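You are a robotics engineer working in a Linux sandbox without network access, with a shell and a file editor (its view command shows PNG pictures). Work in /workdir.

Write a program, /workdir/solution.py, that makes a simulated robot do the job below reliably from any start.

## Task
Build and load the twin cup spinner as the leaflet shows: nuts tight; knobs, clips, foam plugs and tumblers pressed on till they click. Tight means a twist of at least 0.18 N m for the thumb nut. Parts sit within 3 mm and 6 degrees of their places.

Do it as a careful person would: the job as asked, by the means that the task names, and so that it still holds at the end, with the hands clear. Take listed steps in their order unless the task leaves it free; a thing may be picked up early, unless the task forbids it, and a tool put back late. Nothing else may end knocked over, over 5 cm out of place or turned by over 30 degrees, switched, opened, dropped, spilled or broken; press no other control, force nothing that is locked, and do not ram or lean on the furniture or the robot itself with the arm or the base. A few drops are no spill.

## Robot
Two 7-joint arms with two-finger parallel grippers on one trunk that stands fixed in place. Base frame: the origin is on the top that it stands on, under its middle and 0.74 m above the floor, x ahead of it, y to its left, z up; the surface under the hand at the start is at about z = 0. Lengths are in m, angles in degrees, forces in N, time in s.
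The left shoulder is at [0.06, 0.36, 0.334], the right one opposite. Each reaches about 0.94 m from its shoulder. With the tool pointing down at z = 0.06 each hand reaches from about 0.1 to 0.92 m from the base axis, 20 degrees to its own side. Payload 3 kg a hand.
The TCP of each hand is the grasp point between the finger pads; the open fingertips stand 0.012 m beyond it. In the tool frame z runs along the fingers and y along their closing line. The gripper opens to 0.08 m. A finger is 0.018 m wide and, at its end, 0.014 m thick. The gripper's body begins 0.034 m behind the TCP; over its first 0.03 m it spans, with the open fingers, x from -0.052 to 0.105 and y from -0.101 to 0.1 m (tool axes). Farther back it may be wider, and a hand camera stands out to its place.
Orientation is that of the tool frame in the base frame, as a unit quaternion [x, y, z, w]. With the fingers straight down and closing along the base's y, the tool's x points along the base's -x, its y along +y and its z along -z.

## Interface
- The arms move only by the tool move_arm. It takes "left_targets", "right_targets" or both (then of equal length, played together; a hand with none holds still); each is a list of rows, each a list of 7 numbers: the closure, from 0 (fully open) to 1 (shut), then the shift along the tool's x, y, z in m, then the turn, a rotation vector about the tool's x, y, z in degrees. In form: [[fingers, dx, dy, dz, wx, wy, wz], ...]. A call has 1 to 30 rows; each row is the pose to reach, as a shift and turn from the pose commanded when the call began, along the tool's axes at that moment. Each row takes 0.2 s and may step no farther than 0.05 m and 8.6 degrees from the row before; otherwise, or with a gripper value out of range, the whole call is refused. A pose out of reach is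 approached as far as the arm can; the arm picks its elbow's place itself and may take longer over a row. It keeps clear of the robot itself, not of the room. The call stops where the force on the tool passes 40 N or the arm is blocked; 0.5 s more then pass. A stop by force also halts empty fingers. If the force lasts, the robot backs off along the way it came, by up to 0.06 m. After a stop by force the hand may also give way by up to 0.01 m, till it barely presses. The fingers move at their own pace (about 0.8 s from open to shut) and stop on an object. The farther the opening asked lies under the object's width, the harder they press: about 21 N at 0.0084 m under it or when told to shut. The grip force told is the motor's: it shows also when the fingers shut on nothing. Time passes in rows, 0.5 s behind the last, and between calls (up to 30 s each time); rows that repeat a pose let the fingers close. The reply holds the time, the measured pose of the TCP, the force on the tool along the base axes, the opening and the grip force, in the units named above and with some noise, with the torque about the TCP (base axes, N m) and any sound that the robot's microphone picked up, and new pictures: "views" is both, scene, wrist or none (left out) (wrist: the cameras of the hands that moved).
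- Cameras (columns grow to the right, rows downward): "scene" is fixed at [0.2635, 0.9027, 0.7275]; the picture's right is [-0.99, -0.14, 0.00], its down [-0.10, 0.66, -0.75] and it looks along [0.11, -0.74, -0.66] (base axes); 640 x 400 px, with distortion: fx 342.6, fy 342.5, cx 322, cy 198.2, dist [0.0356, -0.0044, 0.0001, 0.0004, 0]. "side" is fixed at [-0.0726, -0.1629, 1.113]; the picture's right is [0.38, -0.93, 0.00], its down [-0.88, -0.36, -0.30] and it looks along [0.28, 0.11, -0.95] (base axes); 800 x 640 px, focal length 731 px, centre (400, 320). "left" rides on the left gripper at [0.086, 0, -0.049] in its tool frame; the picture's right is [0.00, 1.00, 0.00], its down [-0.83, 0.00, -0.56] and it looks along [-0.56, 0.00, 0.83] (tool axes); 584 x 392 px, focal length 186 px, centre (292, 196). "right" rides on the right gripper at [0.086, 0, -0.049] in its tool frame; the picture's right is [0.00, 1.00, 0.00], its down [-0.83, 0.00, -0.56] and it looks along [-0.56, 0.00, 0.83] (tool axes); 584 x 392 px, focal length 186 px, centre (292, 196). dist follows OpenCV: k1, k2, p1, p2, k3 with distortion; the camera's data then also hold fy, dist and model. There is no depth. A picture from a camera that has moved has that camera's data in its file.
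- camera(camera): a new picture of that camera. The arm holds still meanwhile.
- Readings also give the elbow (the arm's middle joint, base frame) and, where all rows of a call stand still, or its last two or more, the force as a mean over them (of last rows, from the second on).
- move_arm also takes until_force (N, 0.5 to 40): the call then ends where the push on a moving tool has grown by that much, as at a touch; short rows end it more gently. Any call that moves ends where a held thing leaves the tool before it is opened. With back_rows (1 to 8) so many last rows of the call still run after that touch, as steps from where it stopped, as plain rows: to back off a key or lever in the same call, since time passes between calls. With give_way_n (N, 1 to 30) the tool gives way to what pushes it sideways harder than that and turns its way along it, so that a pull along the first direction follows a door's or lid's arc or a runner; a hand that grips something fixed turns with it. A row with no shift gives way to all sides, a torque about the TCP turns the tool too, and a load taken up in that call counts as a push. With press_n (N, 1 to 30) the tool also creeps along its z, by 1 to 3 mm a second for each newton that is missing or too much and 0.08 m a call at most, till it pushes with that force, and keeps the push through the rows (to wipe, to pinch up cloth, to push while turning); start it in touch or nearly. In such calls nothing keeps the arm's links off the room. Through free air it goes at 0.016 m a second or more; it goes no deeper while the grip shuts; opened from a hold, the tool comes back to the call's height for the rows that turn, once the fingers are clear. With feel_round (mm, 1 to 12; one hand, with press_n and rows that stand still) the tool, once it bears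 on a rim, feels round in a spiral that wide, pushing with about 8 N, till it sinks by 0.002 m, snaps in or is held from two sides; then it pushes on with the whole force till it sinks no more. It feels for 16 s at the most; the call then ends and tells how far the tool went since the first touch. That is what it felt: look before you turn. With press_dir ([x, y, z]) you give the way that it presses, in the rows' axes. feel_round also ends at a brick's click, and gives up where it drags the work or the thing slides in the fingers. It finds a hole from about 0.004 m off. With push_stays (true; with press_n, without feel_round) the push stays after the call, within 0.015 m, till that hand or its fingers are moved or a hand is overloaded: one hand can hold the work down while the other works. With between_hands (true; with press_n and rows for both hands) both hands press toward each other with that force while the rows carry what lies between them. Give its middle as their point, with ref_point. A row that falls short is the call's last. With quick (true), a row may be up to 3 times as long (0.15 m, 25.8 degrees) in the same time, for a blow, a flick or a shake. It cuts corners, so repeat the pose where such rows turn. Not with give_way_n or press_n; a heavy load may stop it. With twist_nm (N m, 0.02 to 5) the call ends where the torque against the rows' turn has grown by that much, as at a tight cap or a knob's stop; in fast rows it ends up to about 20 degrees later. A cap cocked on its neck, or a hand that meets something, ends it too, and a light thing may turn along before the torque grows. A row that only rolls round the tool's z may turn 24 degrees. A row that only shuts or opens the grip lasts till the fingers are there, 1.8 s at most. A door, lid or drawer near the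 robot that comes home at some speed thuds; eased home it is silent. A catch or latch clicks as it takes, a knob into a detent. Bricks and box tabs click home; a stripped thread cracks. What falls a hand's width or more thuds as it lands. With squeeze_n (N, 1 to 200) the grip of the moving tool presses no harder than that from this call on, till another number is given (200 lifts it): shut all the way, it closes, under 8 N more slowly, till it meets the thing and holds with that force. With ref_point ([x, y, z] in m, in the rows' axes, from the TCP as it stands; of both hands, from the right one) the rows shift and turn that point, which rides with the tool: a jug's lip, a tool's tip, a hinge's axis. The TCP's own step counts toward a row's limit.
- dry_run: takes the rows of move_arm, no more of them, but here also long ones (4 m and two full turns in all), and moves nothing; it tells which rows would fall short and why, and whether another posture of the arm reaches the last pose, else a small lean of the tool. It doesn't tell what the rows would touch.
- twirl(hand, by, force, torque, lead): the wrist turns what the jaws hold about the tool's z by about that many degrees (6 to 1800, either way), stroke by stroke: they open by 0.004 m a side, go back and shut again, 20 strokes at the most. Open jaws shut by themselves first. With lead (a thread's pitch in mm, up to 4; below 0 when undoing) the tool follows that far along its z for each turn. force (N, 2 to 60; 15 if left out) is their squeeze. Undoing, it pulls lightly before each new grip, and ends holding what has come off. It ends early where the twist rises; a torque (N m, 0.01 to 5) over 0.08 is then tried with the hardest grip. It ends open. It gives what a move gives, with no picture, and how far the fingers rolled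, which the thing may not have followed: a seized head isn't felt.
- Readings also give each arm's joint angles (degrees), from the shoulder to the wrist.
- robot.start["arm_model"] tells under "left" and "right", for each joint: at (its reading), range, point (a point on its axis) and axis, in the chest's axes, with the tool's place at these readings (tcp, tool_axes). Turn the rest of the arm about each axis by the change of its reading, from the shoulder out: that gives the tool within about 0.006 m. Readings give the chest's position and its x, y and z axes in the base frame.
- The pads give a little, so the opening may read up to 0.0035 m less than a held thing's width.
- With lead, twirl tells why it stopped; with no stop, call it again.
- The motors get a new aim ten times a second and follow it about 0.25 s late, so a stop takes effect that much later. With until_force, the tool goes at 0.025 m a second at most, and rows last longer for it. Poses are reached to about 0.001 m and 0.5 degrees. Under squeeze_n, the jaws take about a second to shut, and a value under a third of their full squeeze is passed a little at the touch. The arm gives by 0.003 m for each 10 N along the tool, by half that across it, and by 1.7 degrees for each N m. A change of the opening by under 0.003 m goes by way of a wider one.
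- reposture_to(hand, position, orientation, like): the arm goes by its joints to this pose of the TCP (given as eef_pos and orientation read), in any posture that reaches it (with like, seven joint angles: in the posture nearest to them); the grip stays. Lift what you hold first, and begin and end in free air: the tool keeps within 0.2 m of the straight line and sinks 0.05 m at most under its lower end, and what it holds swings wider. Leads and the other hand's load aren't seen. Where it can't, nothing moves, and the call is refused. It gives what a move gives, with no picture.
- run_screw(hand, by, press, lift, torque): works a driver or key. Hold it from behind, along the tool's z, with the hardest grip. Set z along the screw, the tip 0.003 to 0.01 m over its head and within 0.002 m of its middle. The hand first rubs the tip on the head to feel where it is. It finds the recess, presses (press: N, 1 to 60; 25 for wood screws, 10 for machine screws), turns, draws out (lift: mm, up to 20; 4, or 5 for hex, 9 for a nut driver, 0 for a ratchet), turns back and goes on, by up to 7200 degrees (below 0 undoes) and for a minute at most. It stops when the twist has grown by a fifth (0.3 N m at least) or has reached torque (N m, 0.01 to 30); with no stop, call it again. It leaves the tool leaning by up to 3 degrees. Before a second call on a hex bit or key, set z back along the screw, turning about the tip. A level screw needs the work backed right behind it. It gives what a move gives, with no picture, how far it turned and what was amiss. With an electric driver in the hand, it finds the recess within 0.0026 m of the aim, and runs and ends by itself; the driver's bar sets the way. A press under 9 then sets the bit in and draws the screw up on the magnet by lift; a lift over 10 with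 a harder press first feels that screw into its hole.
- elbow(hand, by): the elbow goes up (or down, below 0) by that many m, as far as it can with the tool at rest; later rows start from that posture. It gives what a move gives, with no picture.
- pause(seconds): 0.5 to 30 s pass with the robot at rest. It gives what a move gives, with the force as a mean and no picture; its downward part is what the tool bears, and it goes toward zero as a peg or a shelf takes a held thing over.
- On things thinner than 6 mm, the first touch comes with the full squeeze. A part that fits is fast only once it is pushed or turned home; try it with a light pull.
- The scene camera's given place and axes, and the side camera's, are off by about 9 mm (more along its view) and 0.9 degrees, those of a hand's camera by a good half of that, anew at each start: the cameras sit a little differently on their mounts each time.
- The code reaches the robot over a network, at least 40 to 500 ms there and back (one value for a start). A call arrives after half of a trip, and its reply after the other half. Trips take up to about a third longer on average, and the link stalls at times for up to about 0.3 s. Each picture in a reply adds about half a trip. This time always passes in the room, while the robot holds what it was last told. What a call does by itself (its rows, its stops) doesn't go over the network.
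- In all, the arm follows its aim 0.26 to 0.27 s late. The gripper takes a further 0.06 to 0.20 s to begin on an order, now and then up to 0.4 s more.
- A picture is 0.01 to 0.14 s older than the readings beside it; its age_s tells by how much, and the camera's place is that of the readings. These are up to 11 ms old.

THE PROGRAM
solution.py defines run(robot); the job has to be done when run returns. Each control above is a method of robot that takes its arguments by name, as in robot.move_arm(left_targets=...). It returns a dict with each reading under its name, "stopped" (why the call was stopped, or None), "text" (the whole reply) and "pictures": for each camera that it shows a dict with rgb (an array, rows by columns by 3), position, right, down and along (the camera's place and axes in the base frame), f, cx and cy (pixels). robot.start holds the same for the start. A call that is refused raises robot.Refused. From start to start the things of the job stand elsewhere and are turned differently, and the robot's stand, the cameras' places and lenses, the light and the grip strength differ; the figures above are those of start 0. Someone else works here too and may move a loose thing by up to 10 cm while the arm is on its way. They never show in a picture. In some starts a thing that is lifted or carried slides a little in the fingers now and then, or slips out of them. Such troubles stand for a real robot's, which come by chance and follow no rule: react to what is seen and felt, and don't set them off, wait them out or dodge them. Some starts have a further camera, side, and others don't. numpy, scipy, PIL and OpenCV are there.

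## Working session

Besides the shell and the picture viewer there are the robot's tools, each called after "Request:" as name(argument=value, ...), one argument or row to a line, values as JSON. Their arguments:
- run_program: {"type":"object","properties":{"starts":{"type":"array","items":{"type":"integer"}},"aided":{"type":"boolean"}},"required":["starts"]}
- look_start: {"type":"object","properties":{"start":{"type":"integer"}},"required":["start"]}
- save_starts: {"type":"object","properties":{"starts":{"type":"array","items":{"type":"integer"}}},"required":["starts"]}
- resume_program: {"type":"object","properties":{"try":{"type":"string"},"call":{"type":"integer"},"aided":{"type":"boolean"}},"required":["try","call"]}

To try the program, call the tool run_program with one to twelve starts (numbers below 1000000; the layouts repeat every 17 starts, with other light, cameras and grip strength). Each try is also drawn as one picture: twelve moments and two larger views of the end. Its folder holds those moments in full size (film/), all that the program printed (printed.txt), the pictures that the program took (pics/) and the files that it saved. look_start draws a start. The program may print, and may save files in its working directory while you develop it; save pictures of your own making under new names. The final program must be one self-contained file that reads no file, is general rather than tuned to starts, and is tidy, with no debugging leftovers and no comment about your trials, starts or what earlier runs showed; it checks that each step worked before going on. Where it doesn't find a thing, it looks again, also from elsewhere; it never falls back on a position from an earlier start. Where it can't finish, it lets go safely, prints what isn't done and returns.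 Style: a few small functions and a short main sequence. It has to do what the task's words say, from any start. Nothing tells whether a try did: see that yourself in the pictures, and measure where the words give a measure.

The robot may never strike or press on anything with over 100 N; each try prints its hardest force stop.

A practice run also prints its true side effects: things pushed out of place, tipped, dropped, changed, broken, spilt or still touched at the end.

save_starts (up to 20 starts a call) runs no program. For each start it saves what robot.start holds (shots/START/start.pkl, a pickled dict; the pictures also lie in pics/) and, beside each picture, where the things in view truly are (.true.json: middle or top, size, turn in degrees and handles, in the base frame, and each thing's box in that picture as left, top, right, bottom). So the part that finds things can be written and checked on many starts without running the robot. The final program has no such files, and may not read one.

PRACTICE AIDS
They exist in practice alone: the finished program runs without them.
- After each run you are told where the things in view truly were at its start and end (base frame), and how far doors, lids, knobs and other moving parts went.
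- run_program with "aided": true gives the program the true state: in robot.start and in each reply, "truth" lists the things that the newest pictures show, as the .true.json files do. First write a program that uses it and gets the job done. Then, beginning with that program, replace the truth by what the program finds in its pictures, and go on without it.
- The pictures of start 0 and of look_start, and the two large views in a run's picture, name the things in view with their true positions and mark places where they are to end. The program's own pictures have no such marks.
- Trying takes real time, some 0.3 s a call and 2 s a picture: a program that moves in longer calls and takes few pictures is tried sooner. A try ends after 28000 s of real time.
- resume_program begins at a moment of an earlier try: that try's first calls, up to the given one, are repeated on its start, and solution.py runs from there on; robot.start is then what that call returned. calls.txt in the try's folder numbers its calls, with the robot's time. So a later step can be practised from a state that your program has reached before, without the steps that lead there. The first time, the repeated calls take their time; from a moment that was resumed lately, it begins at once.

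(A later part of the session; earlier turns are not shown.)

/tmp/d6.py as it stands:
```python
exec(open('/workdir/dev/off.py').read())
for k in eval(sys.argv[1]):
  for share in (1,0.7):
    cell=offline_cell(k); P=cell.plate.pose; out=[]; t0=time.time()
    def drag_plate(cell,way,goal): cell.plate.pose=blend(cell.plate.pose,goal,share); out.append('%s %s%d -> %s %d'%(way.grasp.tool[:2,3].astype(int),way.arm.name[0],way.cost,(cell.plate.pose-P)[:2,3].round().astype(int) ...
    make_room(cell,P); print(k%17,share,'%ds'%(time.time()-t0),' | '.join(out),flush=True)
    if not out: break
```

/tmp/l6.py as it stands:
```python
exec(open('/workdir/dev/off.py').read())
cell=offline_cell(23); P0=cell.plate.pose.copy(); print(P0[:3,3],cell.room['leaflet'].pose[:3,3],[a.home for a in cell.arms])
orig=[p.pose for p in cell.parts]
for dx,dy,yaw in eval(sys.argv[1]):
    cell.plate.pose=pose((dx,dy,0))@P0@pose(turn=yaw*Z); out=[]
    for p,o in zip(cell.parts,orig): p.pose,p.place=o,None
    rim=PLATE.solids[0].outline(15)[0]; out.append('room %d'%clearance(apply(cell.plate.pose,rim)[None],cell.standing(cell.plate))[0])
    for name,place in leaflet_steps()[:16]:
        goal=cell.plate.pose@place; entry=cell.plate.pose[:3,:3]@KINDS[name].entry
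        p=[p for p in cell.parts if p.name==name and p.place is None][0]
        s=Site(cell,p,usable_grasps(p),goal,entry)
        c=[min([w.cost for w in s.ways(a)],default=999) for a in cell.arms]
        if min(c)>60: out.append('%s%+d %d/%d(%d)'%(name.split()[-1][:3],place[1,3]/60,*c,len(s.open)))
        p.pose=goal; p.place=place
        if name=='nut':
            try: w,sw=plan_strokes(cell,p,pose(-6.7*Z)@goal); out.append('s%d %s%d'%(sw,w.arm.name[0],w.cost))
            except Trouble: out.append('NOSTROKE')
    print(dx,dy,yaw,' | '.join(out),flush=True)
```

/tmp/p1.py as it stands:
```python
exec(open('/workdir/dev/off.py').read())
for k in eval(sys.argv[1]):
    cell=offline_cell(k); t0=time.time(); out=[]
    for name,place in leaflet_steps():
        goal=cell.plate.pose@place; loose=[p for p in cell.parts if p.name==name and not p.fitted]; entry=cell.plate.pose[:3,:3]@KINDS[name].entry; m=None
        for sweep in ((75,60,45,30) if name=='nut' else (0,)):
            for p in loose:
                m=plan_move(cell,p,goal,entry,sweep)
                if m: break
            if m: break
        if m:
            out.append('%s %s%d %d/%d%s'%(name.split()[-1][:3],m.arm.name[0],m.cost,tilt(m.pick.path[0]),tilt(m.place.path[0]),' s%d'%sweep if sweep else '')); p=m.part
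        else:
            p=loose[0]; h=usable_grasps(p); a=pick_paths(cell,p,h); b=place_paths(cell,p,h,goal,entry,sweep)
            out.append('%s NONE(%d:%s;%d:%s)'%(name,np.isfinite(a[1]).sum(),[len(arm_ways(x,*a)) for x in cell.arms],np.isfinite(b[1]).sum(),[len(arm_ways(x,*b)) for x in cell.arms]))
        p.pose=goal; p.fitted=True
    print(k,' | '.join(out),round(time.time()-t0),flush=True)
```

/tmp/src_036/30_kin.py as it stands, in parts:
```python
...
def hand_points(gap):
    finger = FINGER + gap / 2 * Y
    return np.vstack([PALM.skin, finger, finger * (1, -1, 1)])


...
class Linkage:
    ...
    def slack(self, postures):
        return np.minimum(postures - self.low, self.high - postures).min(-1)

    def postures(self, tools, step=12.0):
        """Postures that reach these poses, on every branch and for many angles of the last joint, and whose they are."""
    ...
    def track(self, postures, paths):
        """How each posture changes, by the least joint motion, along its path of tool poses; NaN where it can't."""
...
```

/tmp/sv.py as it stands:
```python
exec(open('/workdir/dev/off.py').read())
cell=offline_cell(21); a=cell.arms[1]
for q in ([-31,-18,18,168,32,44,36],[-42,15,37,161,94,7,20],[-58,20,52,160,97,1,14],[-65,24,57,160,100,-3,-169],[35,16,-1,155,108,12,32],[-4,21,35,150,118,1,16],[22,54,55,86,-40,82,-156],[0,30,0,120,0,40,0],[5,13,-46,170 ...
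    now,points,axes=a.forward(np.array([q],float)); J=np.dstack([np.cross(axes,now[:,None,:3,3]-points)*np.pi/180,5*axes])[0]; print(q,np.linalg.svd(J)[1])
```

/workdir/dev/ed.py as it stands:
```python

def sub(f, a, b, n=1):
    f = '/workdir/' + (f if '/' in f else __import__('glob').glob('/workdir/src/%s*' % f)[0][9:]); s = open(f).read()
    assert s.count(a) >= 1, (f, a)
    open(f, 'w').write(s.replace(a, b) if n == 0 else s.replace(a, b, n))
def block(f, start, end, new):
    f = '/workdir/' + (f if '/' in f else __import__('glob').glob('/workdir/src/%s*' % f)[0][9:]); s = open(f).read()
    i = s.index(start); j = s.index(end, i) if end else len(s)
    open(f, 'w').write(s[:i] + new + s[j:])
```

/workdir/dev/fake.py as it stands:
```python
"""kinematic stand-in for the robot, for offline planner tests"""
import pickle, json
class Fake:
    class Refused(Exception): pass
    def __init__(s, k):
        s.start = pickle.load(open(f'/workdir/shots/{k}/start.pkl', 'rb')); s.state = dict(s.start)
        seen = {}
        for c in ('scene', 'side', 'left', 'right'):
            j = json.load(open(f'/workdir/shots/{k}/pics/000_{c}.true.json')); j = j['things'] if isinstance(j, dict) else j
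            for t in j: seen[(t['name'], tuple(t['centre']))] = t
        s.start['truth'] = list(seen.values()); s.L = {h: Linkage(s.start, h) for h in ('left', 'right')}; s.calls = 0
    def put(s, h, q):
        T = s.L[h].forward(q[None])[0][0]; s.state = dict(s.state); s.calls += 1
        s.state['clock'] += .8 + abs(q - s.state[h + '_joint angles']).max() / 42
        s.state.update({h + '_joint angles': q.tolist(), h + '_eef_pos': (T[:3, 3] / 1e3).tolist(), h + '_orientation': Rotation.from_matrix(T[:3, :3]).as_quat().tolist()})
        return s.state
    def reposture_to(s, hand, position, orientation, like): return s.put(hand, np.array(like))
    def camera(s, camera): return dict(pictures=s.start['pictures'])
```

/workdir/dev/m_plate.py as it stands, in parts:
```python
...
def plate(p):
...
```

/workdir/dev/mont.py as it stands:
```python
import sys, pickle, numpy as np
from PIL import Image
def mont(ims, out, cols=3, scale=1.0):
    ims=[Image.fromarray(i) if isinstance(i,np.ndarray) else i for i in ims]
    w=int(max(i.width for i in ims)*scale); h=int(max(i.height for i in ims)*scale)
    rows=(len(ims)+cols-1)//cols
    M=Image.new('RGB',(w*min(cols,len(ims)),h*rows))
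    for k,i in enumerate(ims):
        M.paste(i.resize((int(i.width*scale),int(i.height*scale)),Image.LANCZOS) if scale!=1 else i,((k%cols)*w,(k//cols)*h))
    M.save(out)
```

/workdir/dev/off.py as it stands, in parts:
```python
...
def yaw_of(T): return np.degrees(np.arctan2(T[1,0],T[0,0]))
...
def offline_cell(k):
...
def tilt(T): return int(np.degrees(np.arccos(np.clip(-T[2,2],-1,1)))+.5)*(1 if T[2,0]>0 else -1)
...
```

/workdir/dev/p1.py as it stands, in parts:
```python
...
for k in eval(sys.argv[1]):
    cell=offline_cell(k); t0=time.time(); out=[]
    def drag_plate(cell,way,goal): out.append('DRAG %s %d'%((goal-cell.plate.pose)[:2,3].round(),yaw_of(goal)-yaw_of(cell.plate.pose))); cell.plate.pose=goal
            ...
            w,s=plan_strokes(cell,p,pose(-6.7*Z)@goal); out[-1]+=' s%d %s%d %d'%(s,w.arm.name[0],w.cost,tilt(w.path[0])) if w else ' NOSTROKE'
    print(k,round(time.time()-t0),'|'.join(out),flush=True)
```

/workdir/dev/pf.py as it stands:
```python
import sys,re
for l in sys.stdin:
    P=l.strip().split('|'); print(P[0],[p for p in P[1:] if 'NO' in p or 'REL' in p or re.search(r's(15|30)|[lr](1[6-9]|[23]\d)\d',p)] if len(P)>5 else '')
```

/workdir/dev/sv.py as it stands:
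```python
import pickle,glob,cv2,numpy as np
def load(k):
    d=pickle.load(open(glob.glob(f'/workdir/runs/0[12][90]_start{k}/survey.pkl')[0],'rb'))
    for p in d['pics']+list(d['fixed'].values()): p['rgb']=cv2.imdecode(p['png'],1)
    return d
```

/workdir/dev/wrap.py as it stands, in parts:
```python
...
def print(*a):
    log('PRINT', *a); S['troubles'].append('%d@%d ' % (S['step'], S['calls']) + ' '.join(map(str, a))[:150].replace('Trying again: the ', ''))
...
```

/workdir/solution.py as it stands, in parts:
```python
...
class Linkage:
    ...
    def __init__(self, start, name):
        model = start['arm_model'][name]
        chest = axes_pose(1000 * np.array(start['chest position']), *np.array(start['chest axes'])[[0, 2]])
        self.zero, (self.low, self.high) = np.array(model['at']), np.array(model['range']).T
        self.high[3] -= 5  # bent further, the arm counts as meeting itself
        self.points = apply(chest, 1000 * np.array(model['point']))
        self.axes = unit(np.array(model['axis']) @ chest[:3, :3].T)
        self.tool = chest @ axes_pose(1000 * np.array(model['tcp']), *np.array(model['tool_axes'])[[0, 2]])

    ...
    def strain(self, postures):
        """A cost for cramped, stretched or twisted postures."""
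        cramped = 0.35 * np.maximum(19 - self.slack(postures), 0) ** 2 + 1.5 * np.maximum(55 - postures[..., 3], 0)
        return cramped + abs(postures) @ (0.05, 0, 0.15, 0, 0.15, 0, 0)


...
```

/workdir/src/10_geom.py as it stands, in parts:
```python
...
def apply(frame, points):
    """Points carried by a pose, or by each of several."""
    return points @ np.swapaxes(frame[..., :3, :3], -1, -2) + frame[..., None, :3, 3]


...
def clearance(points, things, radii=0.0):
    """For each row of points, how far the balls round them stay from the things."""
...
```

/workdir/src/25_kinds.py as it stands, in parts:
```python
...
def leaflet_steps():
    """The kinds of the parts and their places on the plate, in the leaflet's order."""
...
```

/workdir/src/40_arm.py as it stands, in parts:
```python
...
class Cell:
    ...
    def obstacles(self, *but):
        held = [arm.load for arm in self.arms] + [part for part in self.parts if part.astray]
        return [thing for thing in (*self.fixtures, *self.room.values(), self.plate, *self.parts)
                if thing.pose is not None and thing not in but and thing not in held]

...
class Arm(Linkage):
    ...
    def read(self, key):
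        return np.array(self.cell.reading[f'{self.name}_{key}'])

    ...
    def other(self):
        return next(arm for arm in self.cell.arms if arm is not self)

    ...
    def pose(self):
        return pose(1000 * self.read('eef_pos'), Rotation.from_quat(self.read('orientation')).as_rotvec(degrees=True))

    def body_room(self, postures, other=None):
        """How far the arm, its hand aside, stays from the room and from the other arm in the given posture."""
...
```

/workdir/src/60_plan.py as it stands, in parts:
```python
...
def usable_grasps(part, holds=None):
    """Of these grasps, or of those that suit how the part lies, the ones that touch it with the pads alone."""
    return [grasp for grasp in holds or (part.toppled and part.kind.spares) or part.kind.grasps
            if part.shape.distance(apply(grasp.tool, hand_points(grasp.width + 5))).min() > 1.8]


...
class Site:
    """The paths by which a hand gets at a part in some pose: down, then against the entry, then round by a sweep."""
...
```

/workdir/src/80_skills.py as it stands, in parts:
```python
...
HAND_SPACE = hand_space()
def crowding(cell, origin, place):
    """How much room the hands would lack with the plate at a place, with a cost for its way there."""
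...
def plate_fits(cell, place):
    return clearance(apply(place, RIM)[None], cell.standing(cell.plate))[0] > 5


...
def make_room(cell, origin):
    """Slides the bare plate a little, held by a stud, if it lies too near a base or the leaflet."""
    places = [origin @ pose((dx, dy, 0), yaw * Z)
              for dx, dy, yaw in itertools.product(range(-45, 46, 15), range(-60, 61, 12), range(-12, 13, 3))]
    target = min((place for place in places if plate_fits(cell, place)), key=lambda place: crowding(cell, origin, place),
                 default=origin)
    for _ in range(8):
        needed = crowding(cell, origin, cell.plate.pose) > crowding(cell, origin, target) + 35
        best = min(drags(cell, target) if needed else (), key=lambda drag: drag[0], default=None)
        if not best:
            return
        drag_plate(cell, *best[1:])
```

```bash
cd /workdir; export OMP_NUM_THREADS=1; sed -i "s/print(P\[0\],/print(*[p for p in P if 'DRAG' in p],/" dev/pf.py; sed -i "s/print(k,round(time.time()-t0),'|'.join(out)/print(k%17,round(time.time()-t0),'DRAG %s %d|'%((cell.plate.pose-P0)[:2,3].round(),yaw_of(cell.plate.pose)-yaw_of(P0))+'|'.join(out)/; s/; out=\[\]/; out=[]; P0=cell.plate.pose/; s/def drag_plate(cell,way,goal): .*/def drag_plate(cell,way,goal): cell.plate.pose=goal/" dev/p1.py;  (timeout 570 python dev/p1.py "[17,18,19,23,24,22,20]" > /tmp/p1a 2>&1 &) ; timeout 570 python dev/p1.py "[28,29,30,31,32,25,21,33]" > /tmp/p1b 2>&1; sleep 5; cat /tmp/p1a /tmp/p1b | python dev/pf.py
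```

```text
0 56 DRAG [27. 27.] 0 ['mot l133 75/75 REL', 'nut l78 54/54 s30 l146 -27']
1 56 DRAG [ 68. -28.] -11 ['mot l120 75/75 REL']
2 59 DRAG [-10.  -3.] 2 ['arm r29 15/14 REL', 'cli l5 -15/-15 REL', 'cli r170 45/45']
6 55 DRAG [ 58. -23.] 2 ['mot l26 15/15 REL', 'nut r40 18/18 s15 l41 27', 'nut l90 -18/-18 s15 r131 54', 'tra r120 30/30 REL', 'arm r62 15/14 REL', 'cli r238 45/45']
7 55 DRAG [-2.  3.] 5 ['mot l133 75/75 REL']
5 54 DRAG [15. 24.] -5 ['arm r36 15/14 REL']
3 50 DRAG [-15.  -1.] 3 ['tra r121 45/45 REL', 'arm r175 15/14 REL']
11 61 DRAG [0. 0.] 0 ['cli r34 0/0 REL', 'cli l4 15/15 REL', 'plu r32 30/30 REL', 'tra r125 45/45 REL', 'arm r72 30/29 REL', 'arm r182 46/47']
12 50 DRAG [-14.   5.] 3 ['nut r67 36/36 s15 l75 -9', 'arm r13 15/14 REL']
13 58 DRAG [24.  3.] 0 ['kno l39 0/0 REL', 'arm r41 15/14 REL', 'cli l8 -15/-15 REL', 'cli r169 45/45']
14 63 DRAG [13.  7.] -3 ['sad l37 0/0 REL', 'tra r79 30/30 REL', 'tra r24 15/15 REL', 'tra NONE', 'arm r32 15/14 REL', 'arm NONE']
15 63 DRAG [-26.  -5.] -2 ['sad l22 0/0 REL', 'arm r97 30/31 REL', 'cli r229 45/45']
8 56 DRAG [-10.  -2.] 2 ['nut l62 18/18 s30 l63 0', 'sad l94 0/0 REL', 'tra r44 30/30 REL', 'arm r31 15/14 REL']
4 48 DRAG [0. 0.] 0 ['nut r13 27/27 s30 r39 27', 'nut r70 36/36 s15 r86 54', 'arm r44 15/14 REL']
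16 55 DRAG [0. 0.] 0 ['plu r53 60/60 REL', 'plu r23 30/30 REL', 'tra r98 45/45 REL', 'arm r40 0/-1 REL']
```

```bash
cd /workdir; export OMP_NUM_THREADS=1; cat > /tmp/t1.py <<'E'
exec(open('/workdir/dev/off.py').read())
for k in eval(sys.argv[1]):
    cell=offline_cell(k); origin=cell.plate.pose
    places = [origin @ pose((dx, dy, 0), yaw * Z) for dx, dy, yaw in itertools.product(range(-45, 46, 15), range(-60, 61, 12), range(-12, 13, 3))]
    T=min((p for p in places if plate_fits(cell,p)),key=lambda p:crowding(cell,origin,p))
    fixed = [thing for thing in cell.obstacles(cell.plate, *cell.parts) if thing.name != 'bench']
    print(k%17,round(crowding(cell,origin,origin)),'->',round(crowding(cell,origin,T)),(T-origin)[:2,3].round(),round(yaw_of(T)-yaw_of(origin)),*[' '.join('%d'%v if v<40 else '.' for v in clearance(apply(P,HAND_SPACE),fixed)) + ' |' for P in (origin,T)])
E
python /tmp/t1.py "range(17,25)" > /tmp/o2 & python /tmp/t1.py "range(25,34)"; wait; cat /tmp/o2
sed -e 's/offline_cell(23)/offline_cell(31)/' /tmp/l6.py > /tmp/l14.py; python /tmp/l14.py "[(13,7,-3),(26,6,0)]"  > /tmp/o2 & python /tmp/l14.py "[(26,15,0),(35,10,0)]"; wait; cat /tmp/o2
```

```text
8 54 -> 8 [-12.   2.] 3 . 26 . -1 . 5 . . 35 36 . 35 33 27 34 33 | . . . 16 . 21 36 . 29 . . 38 24 35 26 39 |
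9 2 -> 2 [0. 0.] 0 . . . . 29 36 . . . 20 . 34 . 29 . 26 | . . . . 29 36 . . . 20 . 34 . 29 . 26 |
10 32 -> 6 [12. -1.] 0 . . . . 37 . 5 . . . . . 9 . 36 . | . . . 35 . 39 17 . . . . . 21 . . . |
11 42 -> 8 [-12.  -3.] -3 . . . . . . . . . 2 . 8 . 27 . 16 | . . . . . . . . . 16 . 27 . 37 . 27 |
12 108 -> 16 [-24.   3.] 3 . 15 . -5 . -6 . 28 . 22 . . . 14 . 19 | . . . 15 . 19 21 . . 36 . . 28 32 . 36 |
13 55 -> 8 [24.  3.] 0 . . 28 . -2 . 6 . . . . . 26 . . . | . . . . 20 . 28 . . 25 . 25 . 37 . 32 |
14 268 -> 114 [23.  5.] -3 28 . 26 . 26 . -14 . 1 16 . 22 -17 36 -11 27 | . . . . 36 33 9 33 13 0 . 21 3 16 6 9 |
15 85 -> 13 [-24.  -4.] -3 . . . . 24 33 . 32 . -1 . 0 . 15 . 8 | . . . . 16 . 27 . . 24 . 27 . 36 . 31 |
16 8 -> 2 [-12.  -2.] 0 . . . . . . . . . 13 . 34 . 27 . 21 | . . . . . . . . . 23 . 39 . 37 . 31 |
0 339 -> 57 [28. 27.] -3 17 . -13 36 -39 . . . 29 . -7 . . . 33 . | . 34 25 5 12 12 . . . . 18 . . 34 . . |
1 1371 -> 161 [ 69. -30.] -12 -43 11 -74 . -87 . . . . . . . . . . . | . . . 37 -6 35 . . . 28 . 28 . 34 . 32 |
2 110 -> 24 [-12.   0.] 3 . 22 . -3 . -4 34 24 . 14 . . . 9 . 13 | . . . 15 23 11 24 34 . 18 . . 38 18 . 20 |
3 68 -> 11 [-24.   3.] 3 . 24 . -3 . 2 . 37 38 30 36 . . 22 . 28 | . . . 25 . 28 . . 21 . 30 . . . 25 . |
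4 23 -> 5 [-12.   2.] 3 . 33 . 6 . 15 33 . . . . . 36 . . . | . . . 24 . 30 20 . . . . . 28 . . . |
5 170 -> 24 [-4. 15.] -6 . . 2 . -18 . . . . 14 . -4 . . . 28 | . . 35 . 11 . 28 . . 26 . 19 . . . 35 |
6 1010 -> 171 [ 57. -23.] 3 . . . . 15 . -62 . -7 . . . -61 . -38 . | . . . 15 22 19 -11 . 32 37 . 30 -4 33 26 36 |
7 126 -> 36 [0. 0.] 6 . 14 . -7 . 4 . . . . -5 . . . . . | . 35 . 7 14 15 . . . . 21 . . 37 . . |
[ 291.44 -272.56   -0.06] [ 459.41 -269.07    0.  ] [array([-75., -25.,   0., 115.,   0.,  85.,   0.]), array([-75., -25.,   0., 115.,   0.,  85.,   0.])]
26 15 0 room 8 | s75 r61 | s60 r68 | s45 l51
35 10 0 room 0 | s75 r69 | s60 r62 | s45 l51 | tra+1 999/999(0)
[ 291.44 -272.56   -0.06] [ 459.41 -269.07    0.  ] [array([-75., -25.,   0., 115.,   0.,  85.,   0.]), array([-75., -25.,   0., 115.,   0.,  85.,   0.])]
13 7 -3 room 29 | s75 r51 | s60 r69 | s45 l52 | tra-1 999/999(11) | arm-1 999/999(1) | cli-1 63/141(5)
26 6 0 room 8 | s75 r53 | s60 r71 | s45 l51 | cli-1 66/123(7)
```

```bash
cd /workdir; export OMP_NUM_THREADS=1; python - <<'E'
exec(open('dev/ed.py').read())
sub('80',"crowding(cell, origin, target) + 35","crowding(cell, origin, target) + 20")
E
python /tmp/l14.py "[(23,5,-3),(19,5,-3),(27,5,-3),(23,5,-5)]"  > /tmp/o2 & python /tmp/l14.py "[(20,5,-1),(30,5,-1),(23,-3,-3),(17,5,0)]"; wait; cat /tmp/o2; python /tmp/d6.py "[31,23,28,27]"
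```

```text
[ 291.44 -272.56   -0.06] [ 459.41 -269.07    0.  ] [array([-75., -25.,   0., 115.,   0.,  85.,   0.]), array([-75., -25.,   0., 115.,   0.,  85.,   0.])]
20 5 -1 room 17 | s75 r53 | s60 r74 | s45 l51 | tra-1 999/999(17) | cli-1 69/130(7)
30 5 -1 room 7 | s75 r60 | s60 r63 | s45 l51 | cli-1 61/120(7)
23 -3 -3 room 20 | s75 r54 | s60 r64 | s45 l53 | tra-1 999/999(17) | cli-1 66/131(7)
17 5 0 room 17 | s75 r49 | s60 r88 | s45 l54 | tra-1 999/999(17) | arm-1 999/999(8) | cli-1 74/132(5)
[ 291.44 -272.56   -0.06] [ 459.41 -269.07    0.  ] [array([-75., -25.,   0., 115.,   0.,  85.,   0.]), array([-75., -25.,   0., 115.,   0.,  85.,   0.])]
23 5 -3 room 19 | s75 r58 | s60 r61 | s45 l52 | tra-1 999/999(17)
19 5 -3 room 23 | s75 r57 | s60 r61 | s45 l52 | tra-1 999/999(16) | arm-1 999/999(8) | cli-1 61/134(7)
27 5 -3 room 16 | s75 r61 | s60 r61 | s45 l52 | tra-1 68/999(17)
23 5 -5 room 25 | s75 r54 | s60 r59 | s45 l53 | tra-1 999/999(15)
14 1 5s [-170   60] l-1 -> [13  7] -3
14 0.7 6s [-170   60] l-1 -> [9 5] -2 | [-15   0] l-7 -> [18  6] -2
6 1 6s [-15   0] l16 -> [ 57 -20] -1 | [-170   60] l0 -> [ 41 -16] 3 | [-15   0] l1 -> [ 58 -23] 2
6 0.7 7s [-15   0] l16 -> [ 40 -14] 0 | [-170   60] l0 -> [32 -7] 1 | [-15   0] l3 -> [ 52 -18] 1 | [-170  -60] l-6 -> [ 47 -20] 2 | [-15   0] l1 -> [ 56 -21] 2
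11 1 4s [-170   60] r-5 -> [11 -6] -2 | [-15   0] r8 -> [-14  -5] -2
11 0.7 5s [-170   60] r-5 -> [ 8 -4] -2 | [-15   0] r6 -> [-5 -3] -1
10 1 4s [-15   0] r39 -> [12 -1] 0
10 0.7 5s [-15   0] r39 -> [ 8 -1] 0
```

```bash
cd /workdir; export OMP_NUM_THREADS=1; cat > /tmp/t14.py <<'E'
exec(open('/workdir/dev/off.py').read())
cell=offline_cell(31); P0=cell.plate.pose.copy(); orig=[p.pose for p in cell.parts]
for dx,dy,yaw in [(13,7,-3),(23,5,-3)]:
  for n in (11,13):
    cell.plate.pose=pose((dx,dy,0))@P0@pose(turn=yaw*Z); out=[]
    for p,o in zip(cell.parts,orig): p.pose,p.place=o,None
    for name,place in leaflet_steps()[:n]:
        p=[p for p in cell.parts if p.name==name and p.place is None][0]; p.pose=cell.plate.pose@place; p.place=place
    name,place=leaflet_steps()[n]; p=[p for p in cell.parts if p.name==name and p.place is None][0]; goal=cell.plate.pose@place; entry=cell.plate.pose[:3,:3]@p.kind.entry
    H=usable_grasps(p); tg=Site(cell,p,H,goal,entry); live=np.flatnonzero(np.isfinite(tg.costs))
    for arm in cell.arms:
        h=arm.high.copy(); arm.high[3]=185; res=[]
        for k in live:
            Q,w=arm.postures(tg.paths[k,:1],8)
            if not len(Q): continue
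            tr=arm.track(Q,np.repeat(tg.paths[k,1:][None],len(Q),0)); ok=arm.slack(tr).min(1)>3
            for t in tr[ok]:
                r=arm.body_room(t,arm.other.home); res.append((round(min(r.min(),10)+min(169-t[:,3].max(),0)),r.round(),t[:,3].round(),tilt(tg.paths[k,0]),H[tg.groups[k]].tool[:3,3],tg.paths[k,[0,-1],2,3].round()))
        arm.high=h; res.sort(key=lambda r:-r[0]); print(dx,name,arm.name,*res[:1],sep=' ')
E
python /tmp/t14.py
```

```text
13 tray left (-57, array([-56., -57., -38., -24., -22., -20.]), array([51., 51., 49., 47., 46., 46.]), 0, array([25. ,  0. , 20.5]), array([156.,  27.]))
13 tray right (10, array([27., 23., 35., 40., 40., 40.]), array([169., 169., 168., 167., 167., 166.]), 45, array([25. ,  0. , 20.5]), array([156.,  27.]))
13 pink arm left
13 pink arm right (10, array([34., 34., 39., 40., 35., 25.]), array([169., 169., 168., 167., 168., 169.]), 54, array([72.,  0.,  2.]), array([153.,  71.]))
23 tray left (-6, array([-6., -0., 13.,  3.,  0., -3.]), array([88., 86., 82., 81., 80., 80.]), 30, array([-25. ,   0. ,  20.5]), array([156.,  27.]))
23 tray right (10, array([29., 25., 39., 40., 40., 40.]), array([168., 168., 167., 166., 166., 165.]), 45, array([25. ,  0. , 20.5]), array([156.,  27.]))
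23 pink arm left (3, array([ 3., 28., 40., 32., 37., 40.]), array([112., 111., 110., 109., 112., 115.]), 30, array([14.5,  0. ,  0. ]), array([151.,  69.]))
23 pink arm right (10, array([35., 34., 40., 40., 37., 26.]), array([167., 167., 166., 166., 167., 168.]), 54, array([72.,  0.,  2.]), array([153.,  71.]))
```

```bash
cd /workdir; export OMP_NUM_THREADS=1; python - <<'E'
exec(open('dev/ed.py').read())
sub('30',"        self.high[3] -= 5  # bent further, the arm counts as meeting itself\n","")
sub('30',"""        cramped = 0.35 * np.maximum(19 - self.slack(postures), 0) ** 2 + 1.5 * np.maximum(55 - postures[..., 3], 0)
        return cramped + abs""","""        elbow = np.interp(postures[..., 3], (0, 55, 152, 172), (80, 0, 0, 70))
        return 0.35 * np.maximum(19 - self.slack(postures), 0) ** 2 + elbow + abs""")
E
cat > /tmp/sc4.py <<'E'
exec(open('/workdir/dev/off.py').read())
cell=offline_cell(23); cell.parts=[]; cell.room={}; cell.plate.pose=None
for a,q in ((0,[71,-40,-51,170,131,-11,-179]),(0,[-91,47,99,164,146,-21,-49]),(1,[104,6,-137,172,-110,21,-20]),(1,[-120,96,82,162,-69,118,60])):
    print(cell.arms[a].body_room(np.array([q],float)))
D=[d for s in (8,25) for d in pickle.load(open('runs/038_start%d/probe.pkl'%s,'rb'))]
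print([(int(q[3]),int(q[5]),int(cell.arms[1].body_room(q[None])[0]),int(clearance(apply(T,hand_points(40))[None],cell.fixtures[1:])[0])) for n,q,qo,T,txt,st in D if n=='right' and not st and 'would meet' in txt])
print([(int(cell.arms[0].body_room(q[None],qo)[0]),int(clearance(apply(T,hand_points(40))[None],cell.fixtures[1:])[0])) for n,q,qo,T,txt,st in D if n=='left' and not st and 'would meet' in txt])
E
python /tmp/sc4.py; python /tmp/l14.py "[(13,7,-3),(23,5,-3)]"
```

```text
[-23.06]
[-9.33]
[-12.19]
[2.]
[(173, 100, -58, 0), (164, 0, -15, 40), (160, -22, 9, -8), (162, -12, 25, 5), (168, -11, 32, -9), (163, -15, 3, -12), (168, -7, -18, 5), (163, -4, -15, 32), (163, -14, 10, -8), (167, -10, -15, 20), (163, -14, -13, 6), (163, -16, -13, -5), (173, -13, -4, 2), (167, -10, 3, -13), (162, -15, 10, 0), (164, -15, 40, -11), (164, -15, -11, -2), (173, 80, -58, -6), (173, 58, -24, 37), (165, -21, -1, 0), (160, -18, 24, -2), (168, -8, -24, 2), (163, -13, -13, 36), (164, 0, -14, 33), (164, -2, -15, 28), (172, 31, -21, 40), (172, 51, -24, 40), (161, -20, 3, 0), (173, 45, -27, 40), (166, -16, 21, -17), (173, 56, -27, 16), (159, -20, 35, -8), (165, -4, -18, 17), (173, 39, -25, 40)]
[(39, 1), (29, 3), (30, -9), (-16, 11), (16, -4), (0, -2), (6, 4), (8, -3), (5, 0), (21, -15), (-19, 0), (9, 0), (13, 1), (40, 1), (-15, 0), (-6, 0), (30, -13), (28, 0), (-14, -2), (-21, 0), (-16, -4), (-13, 3), (12, -2), (32, -29), (23, 1), (28, -33), (-7, 4), (40, -3), (0, 39), (27, 1), (17, 1), (19, -3), (9, 1), (-14, -2), (26, 1), (-3, -16), (-7, 9), (-15, -2), (-1, 0), (10, -7), (34, 1), (-18, 8)]
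[ 291.44 -272.56   -0.06] [ 459.41 -269.07    0.  ] [array([-75., -25.,   0., 115.,   0.,  85.,   0.]), array([-75., -25.,   0., 115.,   0.,  85.,   0.])]
13 7 -3 room 29 | s75 r51 | s60 r68 | s45 l52 | tra-1 999/169(11) | arm-1 999/221(1) | cli-1 63/143(5)
23 5 -3 room 19 | s75 r58 | s60 r60 | s45 l52 | tra-1 999/145(17)
```

```bash
cd /workdir; ls; wc -l src/*.py; cat dev/build.sh
```

```text
__pycache__
dev
pics
runs
shots
solution.py
src
start0
v
   251 src/10_geom.py
    52 src/20_parts.py
   118 src/25_kinds.py
   137 src/30_kin.py
   235 src/40_arm.py
   255 src/50_vision.py
   235 src/60_plan.py
   215 src/70_survey.py
   425 src/80_skills.py
   145 src/90_main.py
  2068 total
#!/bin/bash
# build.sh [stop step] [run state]  -> dev solution.py ; build.sh final -> plain
cd /workdir; cat src/*.py > solution.py
if [ "$1" != final ]; then
  echo "STOP = ${1:-99}" >> solution.py
  if [ -n "$2" ]; then echo "RESUME = ('$2', '$3')" >> solution.py; python -c "
import pickle; s=pickle.load(open('runs/$2/state_$3.pkl','rb')); print('call', s['calls'], s['clock'])"; else echo "RESUME = None" >> solution.py; fi
  cat dev/wrap.py $EXTRA >> solution.py
fi
python -m py_compile solution.py
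```

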